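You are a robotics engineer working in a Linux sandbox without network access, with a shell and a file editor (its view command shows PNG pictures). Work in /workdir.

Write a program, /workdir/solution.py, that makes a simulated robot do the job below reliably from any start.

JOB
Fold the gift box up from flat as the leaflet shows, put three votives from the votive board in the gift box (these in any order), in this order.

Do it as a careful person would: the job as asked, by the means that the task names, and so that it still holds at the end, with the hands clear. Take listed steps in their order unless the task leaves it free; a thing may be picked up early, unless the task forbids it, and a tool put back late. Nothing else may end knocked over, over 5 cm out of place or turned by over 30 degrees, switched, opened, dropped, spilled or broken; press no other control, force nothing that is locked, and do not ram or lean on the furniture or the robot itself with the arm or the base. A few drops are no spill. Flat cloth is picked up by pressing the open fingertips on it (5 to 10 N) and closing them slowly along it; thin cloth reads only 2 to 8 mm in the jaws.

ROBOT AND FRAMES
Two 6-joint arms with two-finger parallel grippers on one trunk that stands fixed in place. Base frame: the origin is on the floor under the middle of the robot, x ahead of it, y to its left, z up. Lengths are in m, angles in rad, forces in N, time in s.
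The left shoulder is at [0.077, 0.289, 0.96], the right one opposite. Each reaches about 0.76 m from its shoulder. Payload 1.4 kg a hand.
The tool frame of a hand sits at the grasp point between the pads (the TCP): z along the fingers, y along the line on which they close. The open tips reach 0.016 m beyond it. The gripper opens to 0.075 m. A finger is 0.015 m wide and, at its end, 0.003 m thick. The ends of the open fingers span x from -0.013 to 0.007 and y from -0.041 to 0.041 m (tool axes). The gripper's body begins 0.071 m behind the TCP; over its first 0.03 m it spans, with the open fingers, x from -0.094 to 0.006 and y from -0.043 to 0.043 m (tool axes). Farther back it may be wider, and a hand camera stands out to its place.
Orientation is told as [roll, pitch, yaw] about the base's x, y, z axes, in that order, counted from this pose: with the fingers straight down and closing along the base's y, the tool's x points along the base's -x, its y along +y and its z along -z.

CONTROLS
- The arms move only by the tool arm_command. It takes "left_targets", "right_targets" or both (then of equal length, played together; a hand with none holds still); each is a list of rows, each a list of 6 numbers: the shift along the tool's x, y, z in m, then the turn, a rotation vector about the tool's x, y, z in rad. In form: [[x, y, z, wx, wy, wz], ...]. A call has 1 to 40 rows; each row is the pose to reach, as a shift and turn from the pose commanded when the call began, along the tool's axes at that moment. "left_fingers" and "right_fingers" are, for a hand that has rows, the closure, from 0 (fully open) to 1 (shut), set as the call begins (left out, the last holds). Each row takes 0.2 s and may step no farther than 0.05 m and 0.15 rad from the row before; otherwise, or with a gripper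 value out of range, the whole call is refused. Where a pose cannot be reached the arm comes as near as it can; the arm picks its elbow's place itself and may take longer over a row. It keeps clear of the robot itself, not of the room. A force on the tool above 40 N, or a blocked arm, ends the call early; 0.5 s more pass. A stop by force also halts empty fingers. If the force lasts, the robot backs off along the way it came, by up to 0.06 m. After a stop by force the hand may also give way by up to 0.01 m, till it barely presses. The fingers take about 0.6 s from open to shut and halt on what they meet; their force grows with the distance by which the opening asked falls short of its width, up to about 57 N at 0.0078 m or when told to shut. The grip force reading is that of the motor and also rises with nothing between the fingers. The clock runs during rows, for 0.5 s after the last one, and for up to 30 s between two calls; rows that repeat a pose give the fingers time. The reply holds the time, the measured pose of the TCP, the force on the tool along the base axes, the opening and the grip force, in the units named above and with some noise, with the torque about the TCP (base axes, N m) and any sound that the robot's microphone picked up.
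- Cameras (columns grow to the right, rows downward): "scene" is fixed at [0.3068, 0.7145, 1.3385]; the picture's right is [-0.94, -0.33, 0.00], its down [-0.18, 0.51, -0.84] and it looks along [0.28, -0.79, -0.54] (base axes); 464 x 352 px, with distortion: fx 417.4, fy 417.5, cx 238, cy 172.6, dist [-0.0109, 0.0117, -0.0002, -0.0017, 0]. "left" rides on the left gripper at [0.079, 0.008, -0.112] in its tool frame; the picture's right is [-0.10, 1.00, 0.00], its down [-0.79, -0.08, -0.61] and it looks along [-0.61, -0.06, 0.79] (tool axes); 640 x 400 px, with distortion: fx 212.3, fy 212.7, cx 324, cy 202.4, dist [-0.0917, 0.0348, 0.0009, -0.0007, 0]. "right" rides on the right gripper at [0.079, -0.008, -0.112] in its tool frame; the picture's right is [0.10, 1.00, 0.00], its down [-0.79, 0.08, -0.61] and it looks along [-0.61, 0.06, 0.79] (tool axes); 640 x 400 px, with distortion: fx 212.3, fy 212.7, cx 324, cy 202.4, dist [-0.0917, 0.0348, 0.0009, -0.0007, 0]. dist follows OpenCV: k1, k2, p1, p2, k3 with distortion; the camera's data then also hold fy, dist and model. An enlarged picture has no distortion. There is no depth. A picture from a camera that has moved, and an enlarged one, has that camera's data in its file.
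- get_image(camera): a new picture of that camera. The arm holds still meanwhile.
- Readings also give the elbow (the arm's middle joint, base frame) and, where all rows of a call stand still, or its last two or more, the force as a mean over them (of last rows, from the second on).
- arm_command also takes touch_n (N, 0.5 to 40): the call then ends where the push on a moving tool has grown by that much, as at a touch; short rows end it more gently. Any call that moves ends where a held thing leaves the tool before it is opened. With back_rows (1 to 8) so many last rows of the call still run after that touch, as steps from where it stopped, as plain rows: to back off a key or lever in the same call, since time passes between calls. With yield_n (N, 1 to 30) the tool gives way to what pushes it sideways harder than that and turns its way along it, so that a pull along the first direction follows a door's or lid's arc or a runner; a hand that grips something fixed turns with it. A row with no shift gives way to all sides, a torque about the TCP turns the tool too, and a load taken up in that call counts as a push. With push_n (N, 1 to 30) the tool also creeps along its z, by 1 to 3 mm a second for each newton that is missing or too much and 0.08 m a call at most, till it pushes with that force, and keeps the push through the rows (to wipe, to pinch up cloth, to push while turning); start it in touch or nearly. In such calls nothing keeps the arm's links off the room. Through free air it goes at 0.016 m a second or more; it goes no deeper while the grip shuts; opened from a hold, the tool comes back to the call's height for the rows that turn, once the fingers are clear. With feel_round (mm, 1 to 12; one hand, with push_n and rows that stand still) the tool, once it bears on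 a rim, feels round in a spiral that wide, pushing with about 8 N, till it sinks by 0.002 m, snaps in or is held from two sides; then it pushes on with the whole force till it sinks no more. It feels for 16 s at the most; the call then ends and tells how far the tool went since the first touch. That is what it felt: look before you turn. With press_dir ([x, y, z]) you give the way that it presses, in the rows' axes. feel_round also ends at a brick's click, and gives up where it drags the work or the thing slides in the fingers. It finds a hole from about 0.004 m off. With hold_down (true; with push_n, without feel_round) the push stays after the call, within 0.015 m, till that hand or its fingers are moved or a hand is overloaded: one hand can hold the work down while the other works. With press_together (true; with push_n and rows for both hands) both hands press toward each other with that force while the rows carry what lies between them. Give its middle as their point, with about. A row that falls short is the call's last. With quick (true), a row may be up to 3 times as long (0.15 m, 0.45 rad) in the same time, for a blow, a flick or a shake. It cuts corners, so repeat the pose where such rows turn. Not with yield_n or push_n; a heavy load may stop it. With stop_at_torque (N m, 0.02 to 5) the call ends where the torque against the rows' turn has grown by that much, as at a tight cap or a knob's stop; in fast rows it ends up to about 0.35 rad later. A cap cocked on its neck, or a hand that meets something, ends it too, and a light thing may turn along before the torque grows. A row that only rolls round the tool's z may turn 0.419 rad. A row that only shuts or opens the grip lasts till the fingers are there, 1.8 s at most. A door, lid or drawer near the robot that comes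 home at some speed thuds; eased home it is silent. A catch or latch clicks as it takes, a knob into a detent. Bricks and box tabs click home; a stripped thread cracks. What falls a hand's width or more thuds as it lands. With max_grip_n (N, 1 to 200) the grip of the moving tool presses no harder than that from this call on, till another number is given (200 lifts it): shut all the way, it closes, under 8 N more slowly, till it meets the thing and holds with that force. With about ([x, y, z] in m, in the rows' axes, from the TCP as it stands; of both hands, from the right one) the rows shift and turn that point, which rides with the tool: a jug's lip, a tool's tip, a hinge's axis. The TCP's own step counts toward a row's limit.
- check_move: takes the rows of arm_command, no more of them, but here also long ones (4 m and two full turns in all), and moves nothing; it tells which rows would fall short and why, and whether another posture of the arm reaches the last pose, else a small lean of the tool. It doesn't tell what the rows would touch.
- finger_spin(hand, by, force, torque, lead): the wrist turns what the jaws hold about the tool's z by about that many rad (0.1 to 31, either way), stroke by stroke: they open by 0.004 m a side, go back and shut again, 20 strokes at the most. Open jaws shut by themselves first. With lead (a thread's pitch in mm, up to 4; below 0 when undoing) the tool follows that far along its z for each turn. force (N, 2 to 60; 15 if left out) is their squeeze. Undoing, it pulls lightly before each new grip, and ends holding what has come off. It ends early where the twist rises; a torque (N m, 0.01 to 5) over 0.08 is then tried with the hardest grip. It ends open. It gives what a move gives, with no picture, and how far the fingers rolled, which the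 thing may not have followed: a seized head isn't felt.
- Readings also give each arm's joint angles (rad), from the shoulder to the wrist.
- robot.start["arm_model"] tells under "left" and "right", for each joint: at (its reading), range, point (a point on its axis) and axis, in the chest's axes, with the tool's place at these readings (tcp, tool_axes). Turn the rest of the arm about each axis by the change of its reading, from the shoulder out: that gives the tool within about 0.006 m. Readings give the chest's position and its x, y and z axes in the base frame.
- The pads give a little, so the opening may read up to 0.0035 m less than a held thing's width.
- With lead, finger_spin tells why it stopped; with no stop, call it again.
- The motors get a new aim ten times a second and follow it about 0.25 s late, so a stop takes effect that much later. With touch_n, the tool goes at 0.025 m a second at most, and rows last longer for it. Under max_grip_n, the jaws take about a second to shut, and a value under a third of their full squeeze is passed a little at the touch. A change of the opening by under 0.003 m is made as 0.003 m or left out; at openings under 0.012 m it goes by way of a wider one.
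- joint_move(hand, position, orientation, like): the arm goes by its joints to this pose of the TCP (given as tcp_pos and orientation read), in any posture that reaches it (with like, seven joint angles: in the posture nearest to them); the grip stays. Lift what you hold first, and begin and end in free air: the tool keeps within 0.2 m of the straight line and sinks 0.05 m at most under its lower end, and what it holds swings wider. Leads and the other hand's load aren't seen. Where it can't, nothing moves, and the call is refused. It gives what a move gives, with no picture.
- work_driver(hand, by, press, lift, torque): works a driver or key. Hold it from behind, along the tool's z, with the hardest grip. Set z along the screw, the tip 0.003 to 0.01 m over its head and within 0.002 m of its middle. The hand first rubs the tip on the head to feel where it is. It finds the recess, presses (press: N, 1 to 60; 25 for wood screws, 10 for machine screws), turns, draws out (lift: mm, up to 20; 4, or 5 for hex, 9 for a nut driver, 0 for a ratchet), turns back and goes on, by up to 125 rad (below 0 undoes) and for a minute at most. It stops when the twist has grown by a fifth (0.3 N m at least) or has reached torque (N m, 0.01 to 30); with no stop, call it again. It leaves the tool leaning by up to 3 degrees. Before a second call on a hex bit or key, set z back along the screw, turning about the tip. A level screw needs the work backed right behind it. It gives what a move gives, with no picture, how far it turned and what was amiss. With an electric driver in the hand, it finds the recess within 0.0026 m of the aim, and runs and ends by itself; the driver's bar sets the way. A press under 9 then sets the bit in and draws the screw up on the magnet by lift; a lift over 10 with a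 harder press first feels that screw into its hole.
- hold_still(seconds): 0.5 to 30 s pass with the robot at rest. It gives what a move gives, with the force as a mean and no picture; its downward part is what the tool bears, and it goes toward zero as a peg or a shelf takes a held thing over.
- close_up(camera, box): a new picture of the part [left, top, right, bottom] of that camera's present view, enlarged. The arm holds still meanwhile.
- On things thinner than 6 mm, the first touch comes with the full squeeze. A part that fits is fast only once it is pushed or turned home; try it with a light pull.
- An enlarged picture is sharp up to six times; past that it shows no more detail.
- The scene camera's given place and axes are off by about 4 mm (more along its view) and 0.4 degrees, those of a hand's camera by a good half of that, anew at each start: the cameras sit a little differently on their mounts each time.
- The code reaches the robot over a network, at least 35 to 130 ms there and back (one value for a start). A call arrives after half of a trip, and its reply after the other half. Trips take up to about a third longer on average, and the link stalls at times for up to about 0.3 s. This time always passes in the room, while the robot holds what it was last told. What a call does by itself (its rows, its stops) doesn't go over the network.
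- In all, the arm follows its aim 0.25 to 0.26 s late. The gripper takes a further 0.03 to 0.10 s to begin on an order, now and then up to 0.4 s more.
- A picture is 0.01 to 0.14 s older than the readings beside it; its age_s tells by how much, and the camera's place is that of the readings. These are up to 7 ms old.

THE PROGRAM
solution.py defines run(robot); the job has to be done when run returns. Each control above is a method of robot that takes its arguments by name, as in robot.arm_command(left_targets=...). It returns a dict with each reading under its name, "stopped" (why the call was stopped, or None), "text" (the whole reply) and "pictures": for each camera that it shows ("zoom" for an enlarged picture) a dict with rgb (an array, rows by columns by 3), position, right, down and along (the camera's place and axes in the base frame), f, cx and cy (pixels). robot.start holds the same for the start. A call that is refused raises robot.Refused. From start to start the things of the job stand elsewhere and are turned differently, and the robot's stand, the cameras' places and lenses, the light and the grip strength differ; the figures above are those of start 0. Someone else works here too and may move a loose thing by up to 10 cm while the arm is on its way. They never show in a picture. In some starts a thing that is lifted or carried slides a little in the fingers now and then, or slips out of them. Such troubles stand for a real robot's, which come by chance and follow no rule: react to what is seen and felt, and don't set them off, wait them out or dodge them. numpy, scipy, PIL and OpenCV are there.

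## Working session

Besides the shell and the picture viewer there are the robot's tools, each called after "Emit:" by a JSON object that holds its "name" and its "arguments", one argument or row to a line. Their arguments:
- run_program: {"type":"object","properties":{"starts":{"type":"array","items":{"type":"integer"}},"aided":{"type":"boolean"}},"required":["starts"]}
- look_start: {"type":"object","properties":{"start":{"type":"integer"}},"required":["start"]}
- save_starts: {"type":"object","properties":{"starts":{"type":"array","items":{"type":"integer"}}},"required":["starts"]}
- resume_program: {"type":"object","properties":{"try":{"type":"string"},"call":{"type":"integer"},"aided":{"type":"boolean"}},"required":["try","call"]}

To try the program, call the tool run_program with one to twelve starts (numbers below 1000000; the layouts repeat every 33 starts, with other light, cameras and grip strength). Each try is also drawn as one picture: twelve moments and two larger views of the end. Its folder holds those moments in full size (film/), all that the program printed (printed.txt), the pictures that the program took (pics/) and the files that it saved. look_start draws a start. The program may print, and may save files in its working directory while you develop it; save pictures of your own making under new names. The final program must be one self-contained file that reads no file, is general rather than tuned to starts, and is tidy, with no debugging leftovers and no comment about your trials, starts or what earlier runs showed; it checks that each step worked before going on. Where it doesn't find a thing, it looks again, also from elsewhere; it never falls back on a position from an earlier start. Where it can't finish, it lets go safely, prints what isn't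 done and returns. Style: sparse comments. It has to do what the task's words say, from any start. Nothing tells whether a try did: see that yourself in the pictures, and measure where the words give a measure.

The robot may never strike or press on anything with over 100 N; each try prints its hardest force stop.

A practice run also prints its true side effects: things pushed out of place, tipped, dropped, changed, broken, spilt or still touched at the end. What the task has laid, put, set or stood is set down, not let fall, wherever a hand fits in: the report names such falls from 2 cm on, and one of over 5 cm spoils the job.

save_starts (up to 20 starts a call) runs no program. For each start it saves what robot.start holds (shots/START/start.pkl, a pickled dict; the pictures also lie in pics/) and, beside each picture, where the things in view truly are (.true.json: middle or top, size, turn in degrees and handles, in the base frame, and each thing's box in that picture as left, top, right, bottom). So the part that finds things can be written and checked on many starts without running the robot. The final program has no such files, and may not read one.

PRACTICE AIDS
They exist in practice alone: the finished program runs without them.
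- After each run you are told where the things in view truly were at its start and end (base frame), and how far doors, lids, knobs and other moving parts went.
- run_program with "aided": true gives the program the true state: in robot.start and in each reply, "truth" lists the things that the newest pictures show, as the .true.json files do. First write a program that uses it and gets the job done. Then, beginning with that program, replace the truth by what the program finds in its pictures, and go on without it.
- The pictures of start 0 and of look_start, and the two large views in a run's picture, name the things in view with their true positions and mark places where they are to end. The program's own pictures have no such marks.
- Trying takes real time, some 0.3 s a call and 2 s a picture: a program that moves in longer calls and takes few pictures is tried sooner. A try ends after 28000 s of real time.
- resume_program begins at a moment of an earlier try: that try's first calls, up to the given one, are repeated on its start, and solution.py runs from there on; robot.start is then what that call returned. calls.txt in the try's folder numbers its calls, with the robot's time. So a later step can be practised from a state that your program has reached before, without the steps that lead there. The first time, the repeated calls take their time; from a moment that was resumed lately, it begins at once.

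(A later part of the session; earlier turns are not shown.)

View /workdir/runs/107_start309/film.png

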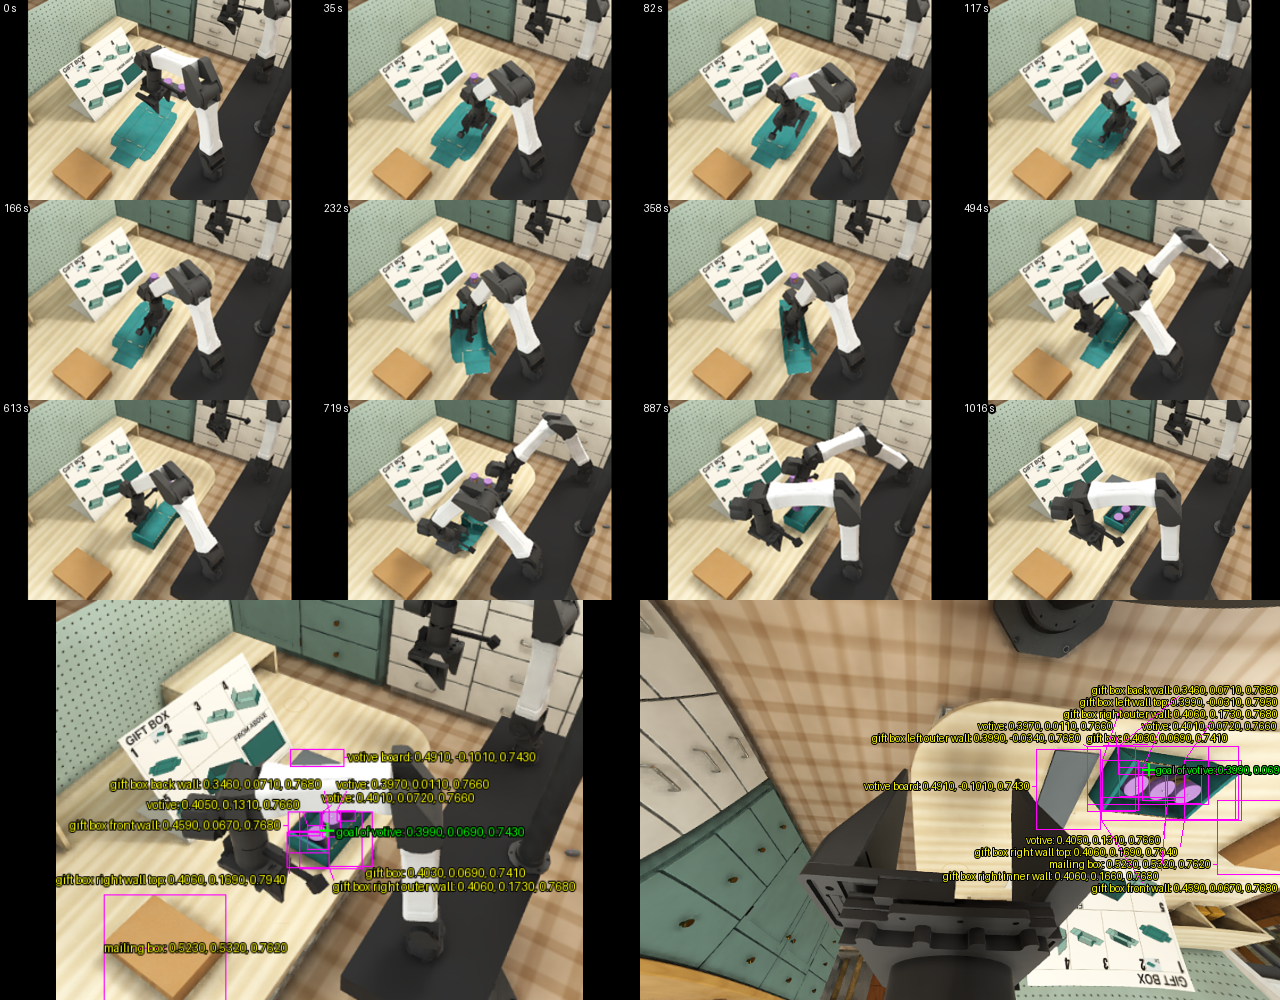

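Emit:
{"name": "run_program", "arguments": {
  "starts": [298,301,304,307,310,313,316,319,322,325,328]
}}

```text
start 298: the program ran to its end; ended at 1083 s after 669 calls; force stops 2, the hardest at 40 N; side effects: none; picture: runs/108_start298/film.png
truly, at the start (base frame, m): gift box middle [0.448, 0.143, 0.741], turned -74.0 degrees; votive middle [0.434, -0.206, 0.769], turned -84.0 degrees; gift box inside top [0.452, 0.144, 0.743], turned -74.0 degrees; votive middle [0.521, -0.197, 0.769], turned -84.0 degrees; votive middle [0.607, -0.187, 0.769], turned -84.0 degrees; gift box front wall middle [0.368, 0.12, 0.741], turned to -0.0 degrees (shut 90.0, open 0.0); gift box left front ear middle [0.335, 0.24, 0.741], turned to -0.0 degrees (shut 90.0, open 0.0); gift box right front ear middle [0.404, 0.0, 0.741], turned to -0.0 degrees (shut 90.0, open 0.0); gift box left outer wall middle [0.412, 0.268, 0.741], turned to 0.0 degrees (shut 90.0, open 0.0); gift box left wall top middle [0.404, 0.296, 0.741], turned to -0.0 degrees (shut 90.0, open 0.0); gift box right outer wall middle [0.484, 0.018, 0.741], turned to 0.0 degrees (shut 90.0, open 0.0); gift box left inner wall middle [0.396, 0.325, 0.741], turned to -0.0 degrees (shut 90.0, open 0.0); gift box back wall middle [0.528, 0.166, 0.741], turned to -0.0 degrees (shut 90.0, open 0.0); gift box right wall top middle [0.492, -0.011, 0.741], turned to -0.0 degrees (shut 90.0, open 0.0); gift box left back ear middle [0.492, 0.285, 0.741], turned to 0.0 degrees (shut 90.0, open 0.0); gift box right inner wall middle [0.5, -0.039, 0.741], turned to -0.0 degrees (shut 90.0, open 0.0)
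truly, at the end (base frame, m): gift box middle [0.379, -0.041, 0.741], turned 88.0 degrees; votive middle [0.379, 0.02, 0.766], turned -6.0 degrees; gift box inside top [0.375, -0.041, 0.743], turned 88.0 degrees; votive middle [0.378, -0.037, 0.766], turned -87.0 degrees; votive middle [0.368, -0.103, 0.766], turned -3.0 degrees; gift box left wall top middle [0.376, -0.141, 0.795], turned to 89.2 degrees (shut 90.0, open 0.0); gift box left outer wall middle [0.375, -0.145, 0.768], turned to 89.5 degrees (shut 90.0, open 0.0); mailing box middle [0.498, 0.481, 0.762], turned -76.0 degrees; votive board middle [0.521, -0.197, 0.743], turned -84.0 degrees; gift box back wall middle [0.323, -0.039, 0.768], turned to 90.4 degrees (shut 90.0, open 0.0); gift box front wall middle [0.436, -0.043, 0.768], turned to 89.4 degrees (shut 90.0, open 0.0); gift box right wall top middle [0.382, 0.059, 0.795], turned to 88.2 degrees (shut 90.0, open 0.0); gift box right outer wall middle [0.382, 0.062, 0.768], turned to 89.5 degrees (shut 90.0, open 0.0); gift box right inner wall middle [0.382, 0.055, 0.769], turned to 91.0 degrees (shut 90.0, open 0.0)
truly, parts that move: gift box front wall turns from 90 (shut) to 0 (open) degrees: -0 at the start, -0 to 162.5 on the way, 89.4 at the end; gift box left front ear turns from 90 (shut) to 0 (open) degrees: -0 at the start, -74.2 to 172 on the way, 89.5 at the end; gift box right front ear turns from 90 (shut) to 0 (open) degrees: -0 at the start, -74.2 to 172 on the way, 89.5 at the end; gift box left outer wall turns from 90 (shut) to 0 (open) degrees: 0 at the start, 0 to 90.6 on the way, 89.5 at the end; gift box left wall top turns from 90 (shut) to 0 (open) degrees: -0 at the start, -0.1 to 99.3 on the way, 89.2 at the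 end; gift box right outer wall turns from 90 (shut) to 0 (open) degrees: 0 at the start, -3.9 to 90.5 on the way, 89.5 at the end; gift box left inner wall turns from 90 (shut) to 0 (open) degrees: -0 at the start, -0 to 110.7 on the way, 90 at the end; gift box back wall turns from 90 (shut) to 0 (open) degrees: -0 at the start, -0 to 151.1 on the way, 90.4 at the end
The box is folded and holds three votives.

start 301: the program ran to its end; ended at 1031 s after 633 calls; force stops 1, the hardest at 40 N; side effects: none; picture: runs/108_start301/film.png
truly, at the start (base frame, m): gift box middle [0.419, 0.125, 0.741], turned -110.0 degrees; votive middle [0.622, -0.217, 0.769], turned -74.0 degrees; gift box inside top [0.423, 0.124, 0.743], turned -110.0 degrees; votive middle [0.538, -0.241, 0.769], turned -74.0 degrees; votive middle [0.454, -0.265, 0.769], turned -74.0 degrees; gift box right front ear middle [0.301, 0.035, 0.741], turned to 0.0 degrees (shut 90.0, open 0.0); gift box front wall middle [0.341, 0.153, 0.741], turned to -0.0 degrees (shut 90.0, open 0.0); gift box right outer wall middle [0.376, 0.003, 0.741], turned to 0.0 degrees (shut 90.0, open 0.0); gift box right wall top middle [0.366, -0.025, 0.741], turned to -0.0 degrees (shut 90.0, open 0.0); gift box right inner wall middle [0.356, -0.053, 0.741], turned to -0.0 degrees (shut 90.0, open 0.0); gift box right back ear middle [0.455, -0.02, 0.741], turned to 0.0 degrees (shut 90.0, open 0.0); gift box back wall middle [0.498, 0.097, 0.741], turned to -0.0 degrees (shut 90.0, open 0.0); gift box left front ear middle [0.384, 0.27, 0.741], turned to -0.0 degrees (shut 90.0, open 0.0); gift box left outer wall middle [0.463, 0.248, 0.741], turned to 0.0 degrees (shut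 90.0, open 0.0); gift box left wall top middle [0.473, 0.276, 0.741], turned to -0.0 degrees (shut 90.0, open 0.0); gift box left back ear middle [0.538, 0.215, 0.741], turned to 0.0 degrees (shut 90.0, open 0.0)
truly, at the end (base frame, m): gift box middle [0.356, -0.061, 0.741], turned 88.0 degrees; votive middle [0.356, -0.002, 0.766], turned 11.0 degrees; gift box inside top [0.352, -0.06, 0.743], turned 88.0 degrees; votive middle [0.351, -0.063, 0.766], turned 4.0 degrees; votive middle [0.346, -0.132, 0.766], turned 9.0 degrees; gift box left wall top middle [0.352, -0.161, 0.795], turned to 88.9 degrees (shut 90.0, open 0.0); gift box left outer wall middle [0.352, -0.164, 0.768], turned to 89.5 degrees (shut 90.0, open 0.0); gift box left inner wall middle [0.352, -0.157, 0.769], turned to 90.3 degrees (shut 90.0, open 0.0); mailing box middle [0.5, 0.491, 0.762], turned -105.0 degrees; gift box back wall middle [0.3, -0.058, 0.768], turned to 90.4 degrees (shut 90.0, open 0.0); votive board middle [0.538, -0.241, 0.743], turned -74.0 degrees; gift box front wall middle [0.413, -0.063, 0.768], turned to 89.4 degrees (shut 90.0, open 0.0); gift box right wall top middle [0.36, 0.04, 0.795], turned to 89.0 degrees (shut 90.0, open 0.0); gift box right inner wall middle [0.36, 0.036, 0.769], turned to 90.2 degrees (shut 90.0, open 0.0); gift box right outer wall middle [0.361, 0.043, 0.768], turned to 89.5 degrees (shut 90.0, open 0.0)
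truly, parts that move: gift box right front ear turns from 90 (shut) to 0 (open) degrees: 0 at the start, -53.1 to 169.5 on the way, 89.5 at the end; gift box front wall turns from 90 (shut) to 0 (open) degrees: -0 at the start, -0 to 156.9 on the way, 89.4 at the end; gift box right outer wall turns from 90 (shut) to 0 (open) degrees: 0 at the start, -4.9 to 90.5 on the way, 89.5 at the end; gift box right wall top turns from 90 (shut) to 0 (open) degrees: -0 at the start, -0 to 100 on the way, 89 at the end; gift box right inner wall turns from 90 (shut) to 0 (open) degrees: -0 at the start, -0 to 111 on the way, 90.2 at the end; gift box right back ear turns from 90 (shut) to 0 (open) degrees: 0 at the start, -36.8 to 170.2 on the way, 89.5 at the end; gift box back wall turns from 90 (shut) to 0 (open) degrees: -0 at the start, -0 to 152.1 on the way, 90.4 at the end; gift box left front ear turns from 90 (shut) to 0 (open) degrees: -0 at the start, -53.1 to 172 on the way, 89.5 at the end
The box is folded and holds three votives.

start 304: the program ran to its end; ended at 1036 s after 634 calls; force stops 1, the hardest at 40 N; side effects: none; picture: runs/108_start304/film.png
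truly, at the start (base frame, m): gift box middle [0.503, 0.246, 0.741], turned -104.0 degrees; votive middle [0.504, -0.045, 0.769], turned -15.0 degrees; gift box inside top [0.507, 0.245, 0.743], turned -104.0 degrees; votive middle [0.481, -0.129, 0.769], turned -15.0 degrees; votive middle [0.458, -0.212, 0.769], turned -15.0 degrees; gift box right front ear middle [0.393, 0.145, 0.741], turned to -0.0 degrees (shut 90.0, open 0.0); gift box front wall middle [0.422, 0.266, 0.741], turned to -0.0 degrees (shut 90.0, open 0.0); gift box right outer wall middle [0.471, 0.12, 0.741], turned to 0.0 degrees (shut 90.0, open 0.0); gift box right wall top middle [0.464, 0.091, 0.741], turned to -0.0 degrees (shut 90.0, open 0.0); gift box right inner wall middle [0.456, 0.063, 0.741], turned to -0.0 degrees (shut 90.0, open 0.0); gift box left front ear middle [0.454, 0.387, 0.741], turned to -0.0 degrees (shut 90.0, open 0.0); gift box right back ear middle [0.551, 0.105, 0.741], turned to -0.0 degrees (shut 90.0, open 0.0); gift box back wall middle [0.583, 0.226, 0.741], turned to -0.0 degrees (shut 90.0, open 0.0); gift box left outer wall middle [0.534, 0.372, 0.741], turned to 0.0 degrees (shut 90.0, open 0.0); votive board middle [0.481, -0.129, 0.743], turned -15.0 degrees; gift box left wall top middle [0.542, 0.401, 0.741], turned to -0.0 degrees (shut 90.0, open 0.0)
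truly, at the end (base frame, m): gift box middle [0.451, 0.146, 0.741], turned 87.0 degrees; votive middle [0.454, 0.202, 0.766], turned -7.0 degrees; gift box inside top [0.447, 0.146, 0.743], turned 87.0 degrees; votive middle [0.451, 0.144, 0.766], turned 43.0 degrees; votive middle [0.446, 0.088, 0.766], turned 45.0 degrees; gift box right wall top middle [0.455, 0.246, 0.795], turned to 88.7 degrees (shut 90.0, open 0.0); gift box right outer wall middle [0.455, 0.249, 0.768], turned to 89.5 degrees (shut 90.0, open 0.0); gift box right inner wall middle [0.455, 0.242, 0.769], turned to 90.5 degrees (shut 90.0, open 0.0); votive board middle [0.481, -0.129, 0.743], turned -15.0 degrees; gift box back wall middle [0.394, 0.148, 0.768], turned to 90.5 degrees (shut 90.0, open 0.0); gift box front wall middle [0.507, 0.143, 0.768], turned to 89.8 degrees (shut 90.0, open 0.0); mailing box middle [0.59, 0.628, 0.762], turned 162.0 degrees
truly, parts that move: gift box right front ear turns from 90 (shut) to 0 (open) degrees: -0 at the start, -60.6 to 170.5 on the way, 89.5 at the end; gift box front wall turns from 90 (shut) to 0 (open) degrees: -0 at the start, -0 to 159.1 on the way, 89.8 at the end; gift box right outer wall turns from 90 (shut) to 0 (open) degrees: 0 at the start, -7 to 90.5 on the way, 89.5 at the end; gift box right wall top turns from 90 (shut) to 0 (open) degrees: -0 at the start, -0 to 99.9 on the way, 88.7 at the end; gift box right inner wall turns from 90 (shut) to 0 (open) degrees: -0 at the start, -0 to 110.4 on the way, 90.5 at the end; gift box left front ear turns from 90 (shut) to 0 (open) degrees: -0 at the start, -60.6 to 172 on the way, 89.5 at the end; gift box right back ear turns from 90 (shut) to 0 (open) degrees: -0 at the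 start, -44.5 to 172 on the way, 89.5 at the end; gift box back wall turns from 90 (shut) to 0 (open) degrees: -0 at the start, -0 to 154.4 on the way, 90.5 at the end
The box is folded and holds three votives.

start 307: the program ran to its end; ended at 1034 s after 644 calls; force stops 0; side effects: none; picture: runs/108_start307/film.png
truly, at the start (base frame, m): gift box middle [0.506, 0.078, 0.741], turned -71.0 degrees; votive middle [0.519, -0.189, 0.769], turned 93.0 degrees; gift box inside top [0.51, 0.079, 0.743], turned -71.0 degrees; votive middle [0.432, -0.194, 0.769], turned 93.0 degrees; votive middle [0.606, -0.185, 0.769], turned 93.0 degrees; gift box left front ear middle [0.389, 0.17, 0.741], turned to -0.0 degrees (shut 90.0, open 0.0); gift box front wall middle [0.427, 0.051, 0.741], turned to -0.0 degrees (shut 90.0, open 0.0); gift box left outer wall middle [0.465, 0.201, 0.741], turned to 0.0 degrees (shut 90.0, open 0.0); gift box left wall top middle [0.455, 0.229, 0.741], turned to -0.0 degrees (shut 90.0, open 0.0); gift box left inner wall middle [0.446, 0.257, 0.741], turned to -0.0 degrees (shut 90.0, open 0.0); gift box right front ear middle [0.468, -0.066, 0.741], turned to -0.0 degrees (shut 90.0, open 0.0); gift box left back ear middle [0.544, 0.222, 0.741], turned to 0.0 degrees (shut 90.0, open 0.0); gift box back wall middle [0.585, 0.104, 0.741], turned to -0.0 degrees (shut 90.0, open 0.0); gift box right outer wall middle [0.548, -0.045, 0.741], turned to 0.0 degrees (shut 90.0, open 0.0); gift box right wall top middle [0.557, -0.074, 0.741], turned to -0.0 degrees (shut 90.0, open 0.0); gift box right inner wall middle [0.566, -0.101, 0.741], turned to -0.0 degrees (shut 90.0, open 0.0)
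truly, at the end (base frame, m): gift box middle [0.422, -0.009, 0.741], turned 87.0 degrees; votive middle [0.421, 0.052, 0.766], turned 167.0 degrees; gift box inside top [0.418, -0.009, 0.743], turned 87.0 degrees; votive middle [0.422, -0.007, 0.766], turned 104.0 degrees; votive middle [0.411, -0.074, 0.766], turned 175.0 degrees; gift box left wall top middle [0.417, -0.109, 0.795], turned to 87.8 degrees (shut 90.0, open 0.0); gift box left back ear middle [0.385, -0.107, 0.767], turned to 89.5 degrees (shut 90.0, open 0.0); gift box left outer wall middle [0.417, -0.112, 0.768], turned to 89.5 degrees (shut 90.0, open 0.0); gift box left inner wall middle [0.417, -0.105, 0.769], turned to 91.4 degrees (shut 90.0, open 0.0); votive board middle [0.519, -0.19, 0.743], turned 93.0 degrees; mailing box middle [0.583, 0.532, 0.762], turned -6.0 degrees; gift box right wall top middle [0.427, 0.091, 0.795], turned to 89.0 degrees (shut 90.0, open 0.0); gift box right outer wall middle [0.427, 0.095, 0.768], turned to 89.5 degrees (shut 90.0, open 0.0); gift box right inner wall middle [0.427, 0.087, 0.769], turned to 90.2 degrees (shut 90.0, open 0.0); gift box back wall middle [0.365, -0.006, 0.768], turned to 89.7 degrees (shut 90.0, open 0.0); gift box front wall middle [0.479, -0.012, 0.768], turned to 89.4 degrees (shut 90.0, open 0.0)
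truly, parts that move: gift box left front ear turns from 90 (shut) to 0 (open) degrees: -0 at the start, -49.5 to 166.5 on the way, 89.5 at the end; gift box front wall turns from 90 (shut) to 0 (open) degrees: -0 at the start, -0 to 155.4 on the way, 89.4 at the end; gift box left outer wall turns from 90 (shut) to 0 (open) degrees: 0 at the start, 0 to 90.5 on the way, 89.5 at the end; gift box left wall top turns from 90 (shut) to 0 (open) degrees: -0 at the start, -0 to 99.6 on the way, 87.8 at the end; gift box left inner wall turns from 90 (shut) to 0 (open) degrees: -0 at the start, -0 to 109.2 on the way, 91.4 at the end; gift box right front ear turns from 90 (shut) to 0 (open) degrees: -0 at the start, -49.5 to 150.5 on the way, 89.5 at the end; gift box left back ear turns from 90 (shut) to 0 (open) degrees: 0 at the start, -39.9 to 172 on the way, 89.5 at the end; gift box back wall turns from 90 (shut) to 0 (open) degrees: -0 at the start, -0 to 152.8 on the way, 89.7 at the end
The box is folded and holds three votives.

start 310: the program ran to its end; ended at 976 s after 610 calls; force stops 0; side effects: none; picture: runs/108_start310/film.png
truly, at the start (base frame, m): gift box middle [0.463, 0.243, 0.741], turned -81.0 degrees; votive middle [0.479, -0.062, 0.769], turned -96.0 degrees; gift box inside top [0.467, 0.244, 0.743], turned -81.0 degrees; votive middle [0.565, -0.071, 0.769], turned -96.0 degrees; votive middle [0.393, -0.052, 0.769], turned -96.0 degrees; gift box front wall middle [0.381, 0.23, 0.741], turned to -0.0 degrees (shut 90.0, open 0.0); gift box right front ear middle [0.403, 0.107, 0.741], turned to -0.0 degrees (shut 90.0, open 0.0); votive board middle [0.479, -0.062, 0.743], turned -96.0 degrees; gift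 box left front ear middle [0.362, 0.353, 0.741], turned to -0.0 degrees (shut 90.0, open 0.0); gift box right outer wall middle [0.484, 0.115, 0.741], turned to 0.0 degrees (shut 90.0, open 0.0); gift box right wall top middle [0.489, 0.086, 0.741], turned to -0.0 degrees (shut 90.0, open 0.0); gift box left outer wall middle [0.442, 0.372, 0.741], turned to 0.0 degrees (shut 90.0, open 0.0); gift box right inner wall middle [0.494, 0.057, 0.741], turned to -0.0 degrees (shut 90.0, open 0.0); gift box back wall middle [0.545, 0.257, 0.741], turned to -0.0 degrees (shut 90.0, open 0.0); gift box left wall top middle [0.437, 0.401, 0.741], turned to -0.0 degrees (shut 90.0, open 0.0); gift box right back ear middle [0.564, 0.134, 0.741], turned to -0.0 degrees (shut 90.0, open 0.0)
truly, at the end (base frame, m): gift box middle [0.415, 0.129, 0.741], turned 89.0 degrees; votive middle [0.414, 0.188, 0.766], turned -78.0 degrees; gift box inside top [0.411, 0.129, 0.743], turned 89.0 degrees; votive middle [0.415, 0.129, 0.766], turned -44.0 degrees; votive middle [0.41, 0.069, 0.766], turned -29.0 degrees; gift box right wall top middle [0.417, 0.229, 0.795], turned to 89.4 degrees (shut 90.0, open 0.0); mailing box middle [0.422, 0.581, 0.762], turned -73.0 degrees; gift box right outer wall middle [0.417, 0.232, 0.768], turned to 89.5 degrees (shut 90.0, open 0.0); gift box right inner wall middle [0.417, 0.225, 0.769], turned to 89.9 degrees (shut 90.0, open 0.0); gift box back wall middle [0.358, 0.13, 0.768], turned to 90.7 degrees (shut 90.0, open 0.0); votive board middle [0.479, -0.062, 0.743], turned -97.0 degrees; gift box front wall middle [0.471, 0.127, 0.768], turned to 89.4 degrees (shut 90.0, open 0.0); gift box left wall top middle [0.412, 0.028, 0.795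], turned to 88.2 degrees (shut 90.0, open 0.0); gift box left outer wall middle [0.412, 0.025, 0.768], turned to 89.5 degrees (shut 90.0, open 0.0); gift box left inner wall middle [0.412, 0.032, 0.769], turned to 91.0 degrees (shut 90.0, open 0.0)
truly, parts that move: gift box front wall turns from 90 (shut) to 0 (open) degrees: -0 at the start, -0 to 163 on the way, 89.4 at the end; gift box right front ear turns from 90 (shut) to 0 (open) degrees: -0 at the start, -76.8 to 172 on the way, 89.5 at the end; gift box left front ear turns from 90 (shut) to 0 (open) degrees: -0 at the start, -76.8 to 172 on the way, 89.5 at the end; gift box right outer wall turns from 90 (shut) to 0 (open) degrees: 0 at the start, -4.9 to 90.5 on the way, 89.5 at the end; gift box right wall top turns from 90 (shut) to 0 (open) degrees: -0 at the start, -0 to 100.2 on the way, 89.4 at the end; gift box left outer wall turns from 90 (shut) to 0 (open) degrees: 0 at the start, 0 to 90.6 on the way, 89.5 at the end; gift box right inner wall turns from 90 (shut) to 0 (open) degrees: -0 at the start, -0 to 105 on the way, 89.9 at the end; gift box back wall turns from 90 (shut) to 0 (open) degrees: -0 at the start, -0 to 155.9 on the way, 90.7 at the end
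The box is folded and holds three votives.

start 313: the program ran to its end; ended at 973 s after 589 calls; force stops 0; side effects: none; picture: runs/108_start313/film.png
truly, at the start (base frame, m): gift box middle [0.498, 0.132, 0.741], turned -63.0 degrees; votive middle [0.5, -0.241, 0.769], turned 89.0 degrees; gift box inside top [0.502, 0.134, 0.743], turned -63.0 degrees; votive middle [0.674, -0.245, 0.769], turned 89.0 degrees; votive middle [0.587, -0.243, 0.769], turned 89.0 degrees; gift box front wall middle [0.424, 0.094, 0.741], turned to -0.0 degrees (shut 90.0, open 0.0); gift box left front ear middle [0.369, 0.206, 0.741], turned to -0.0 degrees (shut 90.0, open 0.0); gift box right front ear middle [0.483, -0.016, 0.741], turned to 0.0 degrees (shut 90.0, open 0.0); gift box left outer wall middle [0.439, 0.248, 0.741], turned to 0.0 degrees (shut 90.0, open 0.0); gift box left wall top middle [0.425, 0.274, 0.741], turned to -0.0 degrees (shut 90.0, open 0.0); gift box left inner wall middle [0.412, 0.301, 0.741], turned to -0.0 degrees (shut 90.0, open 0.0); gift box right outer wall middle [0.558, 0.017, 0.741], turned to 0.0 degrees (shut 90.0, open 0.0); gift box right wall top middle [0.571, -0.01, 0.741], turned to -0.0 degrees (shut 90.0, open 0.0); gift box back wall middle [0.572, 0.17, 0.741], turned to -0.0 degrees (shut 90.0, open 0.0); gift box right inner wall middle [0.585, -0.036, 0.741], turned to -0.0 degrees (shut 90.0, open 0.0); gift box left back ear middle [0.514, 0.28, 0.741], turned to 0.0 degrees (shut 90.0, open 0.0)
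truly, at the end (base frame, m): gift box middle [0.423, 0.0, 0.741], turned 89.0 degrees; votive middle [0.42, 0.065, 0.766], turned 171.0 degrees; gift box inside top [0.419, 0.0, 0.743], turned 89.0 degrees; votive middle [0.419, 0.006, 0.766], turned 169.0 degrees; votive middle [0.419, -0.07, 0.766], turned 178.0 degrees; gift box left wall top middle [0.421, -0.1, 0.795], turned to 88.5 degrees (shut 90.0, open 0.0); gift box left outer wall middle [0.421, -0.103, 0.768], turned to 89.5 degrees (shut 90.0, open 0.0); gift box left inner wall middle [0.422, -0.096, 0.769], turned to 90.7 degrees (shut 90.0, open 0.0); mailing box middle [0.589, 0.479, 0.762], turned 126.0 degrees; votive board middle [0.587, -0.243, 0.743], turned 88.0 degrees; gift box right wall top middle [0.424, 0.101, 0.795], turned to 88.5 degrees (shut 90.0, open 0.0); gift box back wall middle [0.366, 0.001, 0.768], turned to 90.2 degrees (shut 90.0, open 0.0); gift box right outer wall middle [0.424, 0.104, 0.768], turned to 89.5 degrees (shut 90.0, open 0.0); gift box right inner wall middle [0.424, 0.097, 0.769], turned to 90.7 degrees (shut 90.0, open 0.0); gift box front wall middle [0.479, 0.0, 0.768], turned to 90.6 degrees (shut 90.0, open 0.0)
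truly, parts that move: gift box front wall turns from 90 (shut) to 0 (open) degrees: -0 at the start, -0 to 147.3 on the way, 90.6 at the end; gift box left front ear turns from 90 (shut) to 0 (open) degrees: -0 at the start, -22.5 to 163.8 on the way, 89.5 at the end; gift box right front ear turns from 90 (shut) to 0 (open) degrees: 0 at the start, -22.5 to 164.3 on the way, 89.5 at the end; gift box left outer wall turns from 90 (shut) to 0 (open) degrees: 0 at the start, -0.7 to 90.5 on the way, 89.5 at the end; gift box left wall top turns from 90 (shut) to 0 (open) degrees: -0 at the start, -0 to 98.8 on the way, 88.5 at the end; gift box left inner wall turns from 90 (shut) to 0 (open) degrees: -0 at the start, -0 to 109.9 on the way, 90.7 at the end; gift box right outer wall turns from 90 (shut) to 0 (open) degrees: 0 at the start, -6.1 to 90.5 on the way, 89.5 at the end; gift box right wall top turns from 90 (shut) to 0 (open) degrees: -0 at the start, -0 to 99.4 on the way, 88.5 at the end
The box is folded and holds three votives.

start 316: the program ran to its end; ended at 1123 s after 672 calls; force stops 1, the hardest at 40 N; side effects: none; picture: runs/108_start316/film.png
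truly, at the start (base frame, m): gift box middle [0.474, 0.125, 0.741], turned 80.0 degrees; votive middle [0.624, -0.188, 0.769], turned 84.0 degrees; gift box inside top [0.47, 0.126, 0.743], turned 80.0 degrees; votive middle [0.451, -0.17, 0.769], turned 84.0 degrees; votive middle [0.537, -0.179, 0.769], turned 84.0 degrees; gift box left back ear middle [0.372, 0.016, 0.741], turned to 0.0 degrees (shut 90.0, open 0.0); gift box back wall middle [0.392, 0.139, 0.741], turned to -0.0 degrees (shut 90.0, open 0.0); gift box left outer wall middle [0.451, -0.003, 0.741], turned to 0.0 degrees (shut 90.0, open 0.0); gift box left wall top middle [0.446, -0.033, 0.741], turned to -0.0 degrees (shut 90.0, open 0.0); gift box left inner wall middle [0.441, -0.061, 0.741], turned to -0.0 degrees (shut 90.0, open 0.0); gift box right back ear middle [0.414, 0.262, 0.741], turned to -0.0 degrees (shut 90.0, open 0.0); gift box left front ear middle [0.533, -0.012, 0.741], turned to -0.0 degrees (shut 90.0, open 0.0); gift box front wall middle [0.555, 0.111, 0.741], turned to -0.0 degrees (shut 90.0, open 0.0); gift box right outer wall middle [0.496, 0.253, 0.741], turned to 0.0 degrees (shut 90.0, open 0.0); gift box right wall top middle [0.501, 0.282, 0.741], turned to -0.0 degrees (shut 90.0, open 0.0); gift box right inner wall middle [0.506, 0.311, 0.741], turned to -0.0 degrees (shut 90.0, open 0.0)
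truly, at the end (base frame, m): gift box middle [0.424, 0.01, 0.741], turned -90.0 degrees; votive middle [0.424, 0.071, 0.766], turned 158.0 degrees; gift box inside top [0.428, 0.01, 0.743], turned -90.0 degrees; votive middle [0.424, 0.014, 0.766], turned 158.0 degrees; votive middle [0.419, -0.053, 0.766], turned 169.0 degrees; mailing box middle [0.439, 0.553, 0.762], turned -90.0 degrees; gift box right wall top middle [0.424, -0.09, 0.795], turned to 89.4 degrees (shut 90.0, open 0.0); gift box right outer wall middle [0.424, -0.093, 0.768], turned to 89.5 degrees (shut 90.0, open 0.0); gift box right inner wall middle [0.424, -0.086, 0.769], turned to 89.8 degrees (shut 90.0, open 0.0); votive board middle [0.537, -0.179, 0.743], turned 84.0 degrees; gift box left wall top middle [0.425, 0.11, 0.795], turned to 89.2 degrees (shut 90.0, open 0.0); gift box front wall middle [0.368, 0.011, 0.768], turned to 90.5 degrees (shut 90.0, open 0.0); gift box left outer wall middle [0.425, 0.114, 0.768], turned to 89.5 degrees (shut 90.0, open 0.0); gift box left inner wall middle [0.425, 0.106, 0.769], turned to 90.1 degrees (shut 90.0, open 0.0); gift box back wall middle [0.481, 0.01, 0.768], turned to 89.4 degrees (shut 90.0, open 0.0)
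truly, parts that move: gift box left back ear turns from 90 (shut) to 0 (open) degrees: 0 at the start, -67.5 to 164.6 on the way, 89.5 at the end; gift box back wall turns from 90 (shut) to 0 (open) degrees: -0 at the start, -0 to 161.3 on the way, 89.4 at the end; gift box left outer wall turns from 90 (shut) to 0 (open) degrees: 0 at the start, -2.1 to 90.5 on the way, 89.5 at the end; gift box left wall top turns from 90 (shut) to 0 (open) degrees: -0 at the start, -0 to 100.2 on the way, 89.2 at the end; gift box left inner wall turns from 90 (shut) to 0 (open) degrees: -0 at the start, -0 to 110.4 on the way, 90.1 at the end; gift box right back ear turns from 90 (shut) to 0 (open) degrees: -0 at the start, -67.5 to 166.8 on the way, 89.5 at the end; gift box left front ear turns from 90 (shut) to 0 (open) degrees: -0 at the start, -38.6 to 172 on the way, 89.5 at the end; gift box front wall turns from 90 (shut) to 0 (open) degrees: -0 at the start, -0 to 152.6 on the way, 90.5 at the end
The box is folded and holds three votives.

start 319: the program ran to its end; ended at 1064 s after 673 calls; force stops 0; side effects: none; picture: runs/108_start319/film.png
truly, at the start (base frame, m): gift box middle [0.503, 0.07, 0.741], turned -107.0 degrees; votive middle [0.587, -0.235, 0.769], turned 96.0 degrees; gift box inside top [0.507, 0.069, 0.743], turned -107.0 degrees; votive middle [0.414, -0.252, 0.769], turned 96.0 degrees; votive middle [0.501, -0.244, 0.769], turned 96.0 degrees; gift box right inner wall middle [0.449, -0.111, 0.741], turned to -0.0 degrees (shut 90.0, open 0.0); votive board middle [0.501, -0.244, 0.743], turned 96.0 degrees; gift box right wall top middle [0.457, -0.083, 0.741], turned to -0.0 degrees (shut 90.0, open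 0.0); gift box right front ear middle [0.389, -0.026, 0.741], turned to -0.0 degrees (shut 90.0, open 0.0); gift box front wall middle [0.423, 0.094, 0.741], turned to -0.0 degrees (shut 90.0, open 0.0); gift box right outer wall middle [0.466, -0.055, 0.741], turned to 0.0 degrees (shut 90.0, open 0.0); gift box right back ear middle [0.545, -0.073, 0.741], turned to -0.0 degrees (shut 90.0, open 0.0); gift box left front ear middle [0.46, 0.213, 0.741], turned to -0.0 degrees (shut 90.0, open 0.0); gift box left outer wall middle [0.54, 0.195, 0.741], turned to 0.0 degrees (shut 90.0, open 0.0); gift box back wall middle [0.583, 0.046, 0.741], turned to -0.0 degrees (shut 90.0, open 0.0); gift box left wall top middle [0.549, 0.223, 0.741], turned to -0.0 degrees (shut 90.0, open 0.0)
truly, at the end (base frame, m): gift box middle [0.43, -0.069, 0.741], turned 87.0 degrees; votive middle [0.43, -0.007, 0.766], turned 172.0 degrees; gift box inside top [0.426, -0.069, 0.743], turned 87.0 degrees; votive middle [0.429, -0.065, 0.766], turned -178.0 degrees; votive middle [0.419, -0.126, 0.766], turned 175.0 degrees; gift box left wall top middle [0.425, -0.169, 0.795], turned to 90.4 degrees (shut 90.0, open 0.0); gift box left outer wall middle [0.425, -0.172, 0.768], turned to 89.5 degrees (shut 90.0, open 0.0); gift box left inner wall middle [0.426, -0.165, 0.768], turned to 88.8 degrees (shut 90.0, open 0.0); mailing box middle [0.54, 0.468, 0.762], turned -103.0 degrees; votive board middle [0.501, -0.244, 0.743], turned 96.0 degrees; gift box back wall middle [0.373, -0.066, 0.768], turned to 89.7 degrees (shut 90.0, open 0.0); gift box front wall middle [0.487, -0.071, 0.768], turned to 89.4 degrees (shut 90.0, open 0.0); gift box right wall top middle [0.435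, 0.031, 0.795], turned to 90.2 degrees (shut 90.0, open 0.0)
truly, parts that move: gift box right inner wall turns from 90 (shut) to 0 (open) degrees: -0 at the start, -0 to 108.9 on the way, 89 at the end; gift box right wall top turns from 90 (shut) to 0 (open) degrees: -0 at the start, -0 to 99.5 on the way, 90.2 at the end; gift box right front ear turns from 90 (shut) to 0 (open) degrees: -0 at the start, -62.8 to 155.9 on the way, 89.5 at the end; gift box front wall turns from 90 (shut) to 0 (open) degrees: -0 at the start, -0 to 159.8 on the way, 89.4 at the end; gift box right outer wall turns from 90 (shut) to 0 (open) degrees: 0 at the start, -3.6 to 90.5 on the way, 89.5 at the end; gift box right back ear turns from 90 (shut) to 0 (open) degrees: -0 at the start, -42.4 to 164.4 on the way, 89.5 at the end; gift box left front ear turns from 90 (shut) to 0 (open) degrees: -0 at the start, -62.8 to 168.4 on the way, 89.5 at the end; gift box left outer wall turns from 90 (shut) to 0 (open) degrees: 0 at the start, -1.5 to 90.5 on the way, 89.5 at the end
The box is folded and holds three votives.

start 322: the program ran to its end; ended at 1034 s after 641 calls; force stops 0; side effects: none; picture: runs/108_start322/film.png
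truly, at the start (base frame, m): gift box middle [0.466, 0.145, 0.741], turned -114.0 degrees; votive middle [0.337, -0.118, 0.769], turned 86.0 degrees; gift box inside top [0.47, 0.143, 0.743], turned -114.0 degrees; votive middle [0.424, -0.125, 0.769], turned 86.0 degrees; votive middle [0.51, -0.131, 0.769], turned 86.0 degrees; gift box front wall middle [0.39, 0.179, 0.741], turned to -0.0 degrees (shut 90.0, open 0.0); gift box right front ear middle [0.341, 0.064, 0.741], turned to -0.0 degrees (shut 90.0, open 0.0); gift box left front ear middle [0.442, 0.292, 0.741], turned to 0.0 degrees (shut 90.0, open 0.0); gift box right outer wall middle [0.413, 0.026, 0.741], turned to 0.0 degrees (shut 90.0, open 0.0); gift box left outer wall middle [0.519, 0.264, 0.741], turned to 0.0 degrees (shut 90.0, open 0.0); gift box right wall top middle [0.401, -0.001, 0.741], turned to -0.0 degrees (shut 90.0, open 0.0); gift box left wall top middle [0.531, 0.291, 0.741], turned to -0.0 degrees (shut 90.0, open 0.0); gift box back wall middle [0.542, 0.111, 0.741], turned to -0.0 degrees (shut 90.0, open 0.0); gift box right inner wall middle [0.389, -0.028, 0.741], turned to -0.0 degrees (shut 90.0, open 0.0); gift box left inner wall middle [0.543, 0.318, 0.741], turned to -0.0 degrees (shut 90.0, open 0.0); gift box right back ear middle [0.49, -0.002, 0.741], turned to -0.0 degrees (shut 90.0, open 0.0)
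truly, at the end (base frame, m): gift box middle [0.384, 0.061, 0.741], turned 88.0 degrees; votive middle [0.384, 0.121, 0.766], turned 136.0 degrees; gift box inside top [0.38, 0.061, 0.743], turned 88.0 degrees; votive middle [0.383, 0.063, 0.766], turned 154.0 degrees; votive middle [0.38, 0.008, 0.766], turned 79.0 degrees; gift box right wall top middle [0.388, 0.161, 0.795], turned to 88.9 degrees (shut 90.0, open 0.0); gift box right outer wall middle [0.388, 0.165, 0.768], turned to 89.5 degrees (shut 90.0, open 0.0); votive board middle [0.423, -0.125, 0.743], turned 86.0 degrees; gift box right inner wall middle [0.388, 0.158, 0.769], turned to 90.3 degrees (shut 90.0, open 0.0); mailing box middle [0.532, 0.571, 0.762], turned 101.0 degrees; gift box right front ear middle [0.42, 0.16, 0.767], turned to 89.5 degrees (shut 90.0, open 0.0); gift box left wall top middle [0.381, -0.039, 0.795], turned to 88.6 degrees (shut 90.0, open 0.0); gift box left outer wall middle [0.38, -0.042, 0.768], turned to 89.5 degrees (shut 90.0, open 0.0); gift box left inner wall middle [0.381, -0.035, 0.769], turned to 90.6 degrees (shut 90.0, open 0.0); gift box back wall middle [0.328, 0.063, 0.768], turned to 89.9 degrees (shut 90.0, open 0.0); gift box front wall middle [0.441, 0.059, 0.768], turned to 89.4 degrees (shut 90.0, open 0.0)
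truly, parts that move: gift box front wall turns from 90 (shut) to 0 (open) degrees: -0 at the start, -0 to 156.8 on the way, 89.4 at the end; gift box right front ear turns from 90 (shut) to 0 (open) degrees: -0 at the start, -53.8 to 172 on the way, 89.5 at the end; gift box left front ear turns from 90 (shut) to 0 (open) degrees: 0 at the start, -53.8 to 163.7 on the way, 89.5 at the end; gift box right outer wall turns from 90 (shut) to 0 (open) degrees: 0 at the start, -2.9 to 90.5 on the way, 89.5 at the end; gift box left outer wall turns from 90 (shut) to 0 (open) degrees: 0 at the start, -2.8 to 90.5 on the way, 89.5 at the end; gift box right wall top turns from 90 (shut) to 0 (open) degrees: -0 at the start, -0 to 100.1 on the way, 88.9 at the end; gift box left wall top turns from 90 (shut) to 0 (open) degrees: -0 at the start, -0 to 99 on the way, 88.6 at the end; gift box back wall turns from 90 (shut) to 0 (open) degrees: -0 at the start, -0 to 151.4 on the way, 89.9 at the end
The box is folded and holds three votives.

start 325: the program ran to its end; ended at 1131 s after 701 calls; force stops 0; side effects: none; picture: runs/108_start325/film.png
truly, at the start (base frame, m): gift box middle [0.516, 0.168, 0.741], turned 122.0 degrees; votive middle [0.7, -0.109, 0.769], turned -81.0 degrees; gift box inside top [0.512, 0.166, 0.743], turned 122.0 degrees; votive middle [0.528, -0.137, 0.769], turned -81.0 degrees; votive middle [0.614, -0.123, 0.769], turned -81.0 degrees; gift box right back ear middle [0.38, 0.229, 0.741], turned to 0.0 degrees (shut 90.0, open 0.0); gift box back wall middle [0.446, 0.123, 0.741], turned to -0.0 degrees (shut 90.0, open 0.0); gift box right outer wall middle [0.446, 0.278, 0.741], turned to 0.0 degrees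 (shut 90.0, open 0.0); gift box right wall top middle [0.43, 0.303, 0.741], turned to -0.0 degrees (shut 90.0, open 0.0); gift box left back ear middle [0.513, 0.019, 0.741], turned to 0.0 degrees (shut 90.0, open 0.0); gift box right inner wall middle [0.415, 0.328, 0.741], turned to -0.0 degrees (shut 90.0, open 0.0); votive board middle [0.614, -0.123, 0.743], turned -81.0 degrees; gift box left outer wall middle [0.585, 0.058, 0.741], turned to 0.0 degrees (shut 90.0, open 0.0); gift box right front ear middle [0.518, 0.317, 0.741], turned to 0.0 degrees (shut 90.0, open 0.0); gift box front wall middle [0.586, 0.212, 0.741], turned to -0.0 degrees (shut 90.0, open 0.0); gift box left wall top middle [0.601, 0.033, 0.742], turned to -0.0 degrees (shut 90.0, open 0.0)
truly, at the end (base frame, m): gift box middle [0.421, 0.028, 0.741], turned -92.0 degrees; votive middle [0.42, 0.085, 0.766], turned -23.0 degrees; gift box inside top [0.425, 0.027, 0.743], turned -92.0 degrees; votive middle [0.418, 0.02, 0.766], turned -11.0 degrees; votive middle [0.417, -0.037, 0.766], turned -28.0 degrees; gift box right wall top middle [0.417, -0.073, 0.795], turned to 88.5 degrees (shut 90.0, open 0.0); gift box left wall top middle [0.425, 0.128, 0.795], turned to 89.6 degrees (shut 90.0, open 0.0); gift box right outer wall middle [0.417, -0.076, 0.768], turned to 89.5 degrees (shut 90.0, open 0.0); gift box right inner wall middle [0.417, -0.069, 0.769], turned to 90.7 degrees (shut 90.0, open 0.0); gift box left outer wall middle [0.425, 0.131, 0.768], turned to 89.5 degrees (shut 90.0, open 0.0); gift box left inner wall middle [0.425, 0.124, 0.769], turned to 89.6 degrees (shut 90.0, open 0.0); mailing box middle [0.614, 0.59, 0.762], turned 149.0 degrees; gift box front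 wall middle [0.365, 0.03, 0.768], turned to 90.5 degrees (shut 90.0, open 0.0)
truly, parts that move: gift box right back ear turns from 90 (shut) to 0 (open) degrees: 0 at the start, -48.2 to 169.6 on the way, 89.5 at the end; gift box back wall turns from 90 (shut) to 0 (open) degrees: -0 at the start, -0 to 155 on the way, 89.4 at the end; gift box right outer wall turns from 90 (shut) to 0 (open) degrees: 0 at the start, 0 to 90.6 on the way, 89.5 at the end; gift box right wall top turns from 90 (shut) to 0 (open) degrees: -0 at the start, -0 to 99.7 on the way, 88.5 at the end; gift box left back ear turns from 90 (shut) to 0 (open) degrees: 0 at the start, -48.2 to 172 on the way, 89.5 at the end; gift box right inner wall turns from 90 (shut) to 0 (open) degrees: -0 at the start, -0 to 109.9 on the way, 90.7 at the end; gift box left outer wall turns from 90 (shut) to 0 (open) degrees: 0 at the start, -4.1 to 90.5 on the way, 89.5 at the end; gift box right front ear turns from 90 (shut) to 0 (open) degrees: 0 at the start, -32.1 to 172 on the way, 89.5 at the end
The box is folded and holds three votives.

start 328: the program ran to its end; ended at 1030 s after 635 calls; force stops 0; side effects: none; picture: runs/108_start328/film.png
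truly, at the start (base frame, m): gift box middle [0.5, 0.14, 0.741], turned 104.0 degrees; votive middle [0.563, -0.167, 0.769], turned -92.0 degrees; gift box inside top [0.496, 0.139, 0.743], turned 104.0 degrees; votive middle [0.476, -0.165, 0.769], turned -92.0 degrees; votive middle [0.65, -0.17, 0.769], turned -92.0 degrees; gift box right back ear middle [0.391, 0.241, 0.741], turned to -0.0 degrees (shut 90.0, open 0.0); gift box back wall middle [0.42, 0.12, 0.741], turned to -0.0 degrees (shut 90.0, open 0.0); gift box right outer wall middle [0.469, 0.266, 0.741], turned to 0.0 degrees (shut 90.0, open 0.0); gift box right wall top middle [0.461, 0.295, 0.741], turned to -0.0 degrees (shut 90.0, open 0.0); gift box left back ear middle [0.452, -0.001, 0.741], turned to 0.0 degrees (shut 90.0, open 0.0); gift box right inner wall middle [0.454, 0.323, 0.741], turned to -0.0 degrees (shut 90.0, open 0.0); gift box left outer wall middle [0.532, 0.014, 0.741], turned to 0.0 degrees (shut 90.0, open 0.0); gift box right front ear middle [0.549, 0.281, 0.741], turned to -0.0 degrees (shut 90.0, open 0.0); gift box front wall middle [0.581, 0.16, 0.741], turned to -0.0 degrees (shut 90.0, open 0.0); gift box left wall top middle [0.54, -0.015, 0.741], turned to -0.0 degrees (shut 90.0, open 0.0); gift box left inner wall middle [0.547, -0.043, 0.741], turned to -0.0 degrees (shut 90.0, open 0.0)
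truly, at the end (base frame, m): gift box middle [0.442, 0.008, 0.741], turned -92.0 degrees; votive middle [0.444, 0.069, 0.766], turned -18.0 degrees; gift box inside top [0.446, 0.008, 0.743], turned -92.0 degrees; votive middle [0.443, 0.014, 0.766], turned -19.0 degrees; votive middle [0.433, -0.058, 0.766], turned -8.0 degrees; gift box right wall top middle [0.439, -0.092, 0.795], turned to 88.5 degrees (shut 90.0, open 0.0); gift box right outer wall middle [0.438, -0.096, 0.768], turned to 89.5 degrees (shut 90.0, open 0.0); mailing box middle [0.506, 0.591, 0.762], turned -130.0 degrees; gift box right inner wall middle [0.439, -0.088, 0.769], turned to 90.7 degrees (shut 90.0, open 0.0); votive board middle [0.563, -0.168, 0.743], turned -92.0 degrees; gift box left wall top middle [0.445, 0.108, 0.795], turned to 87.8 degrees (shut 90.0, open 0.0); gift box left outer wall middle [0.446, 0.111, 0.768], turned to 89.5 degrees (shut 90.0, open 0.0); gift box left inner wall middle [0.445, 0.104, 0.769], turned to 91.4 degrees (shut 90.0, open 0.0); gift box front wall middle [0.386, 0.01, 0.768], turned to 90.8 degrees (shut 90.0, open 0.0); gift box back wall middle [0.498, 0.006, 0.768], turned to 90.1 degrees (shut 90.0, open 0.0)
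truly, parts that move: gift box right back ear turns from 90 (shut) to 0 (open) degrees: -0 at the start, -56.6 to 172 on the way, 89.5 at the end; gift box back wall turns from 90 (shut) to 0 (open) degrees: -0 at the start, -0 to 157.7 on the way, 90.1 at the end; gift box right outer wall turns from 90 (shut) to 0 (open) degrees: 0 at the start, 0 to 90.6 on the way, 89.5 at the end; gift box right wall top turns from 90 (shut) to 0 (open) degrees: -0 at the start, -0 to 98.8 on the way, 88.5 at the end; gift box left back ear turns from 90 (shut) to 0 (open) degrees: 0 at the start, -56.6 to 165.8 on the way, 89.5 at the end; gift box right inner wall turns from 90 (shut) to 0 (open) degrees: -0 at the start, -0 to 109.2 on the way, 90.7 at the end; gift box left outer wall turns from 90 (shut) to 0 (open) degrees: 0 at the start, -3.3 to 90.5 on the way, 89.5 at the end; gift box right front ear turns from 90 (shut) to 0 (open) degrees: -0 at the start, -35.9 to 162 on the way, 89.5 at the end
The box is folded and holds three votives.
```

```bash
cd /workdir; cmp solution.py old/final_107.py && echo same; cat runs/108_*/printed.txt | sort | uniq -c
```

```text
same
     11 The box is folded and holds three votives.
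```

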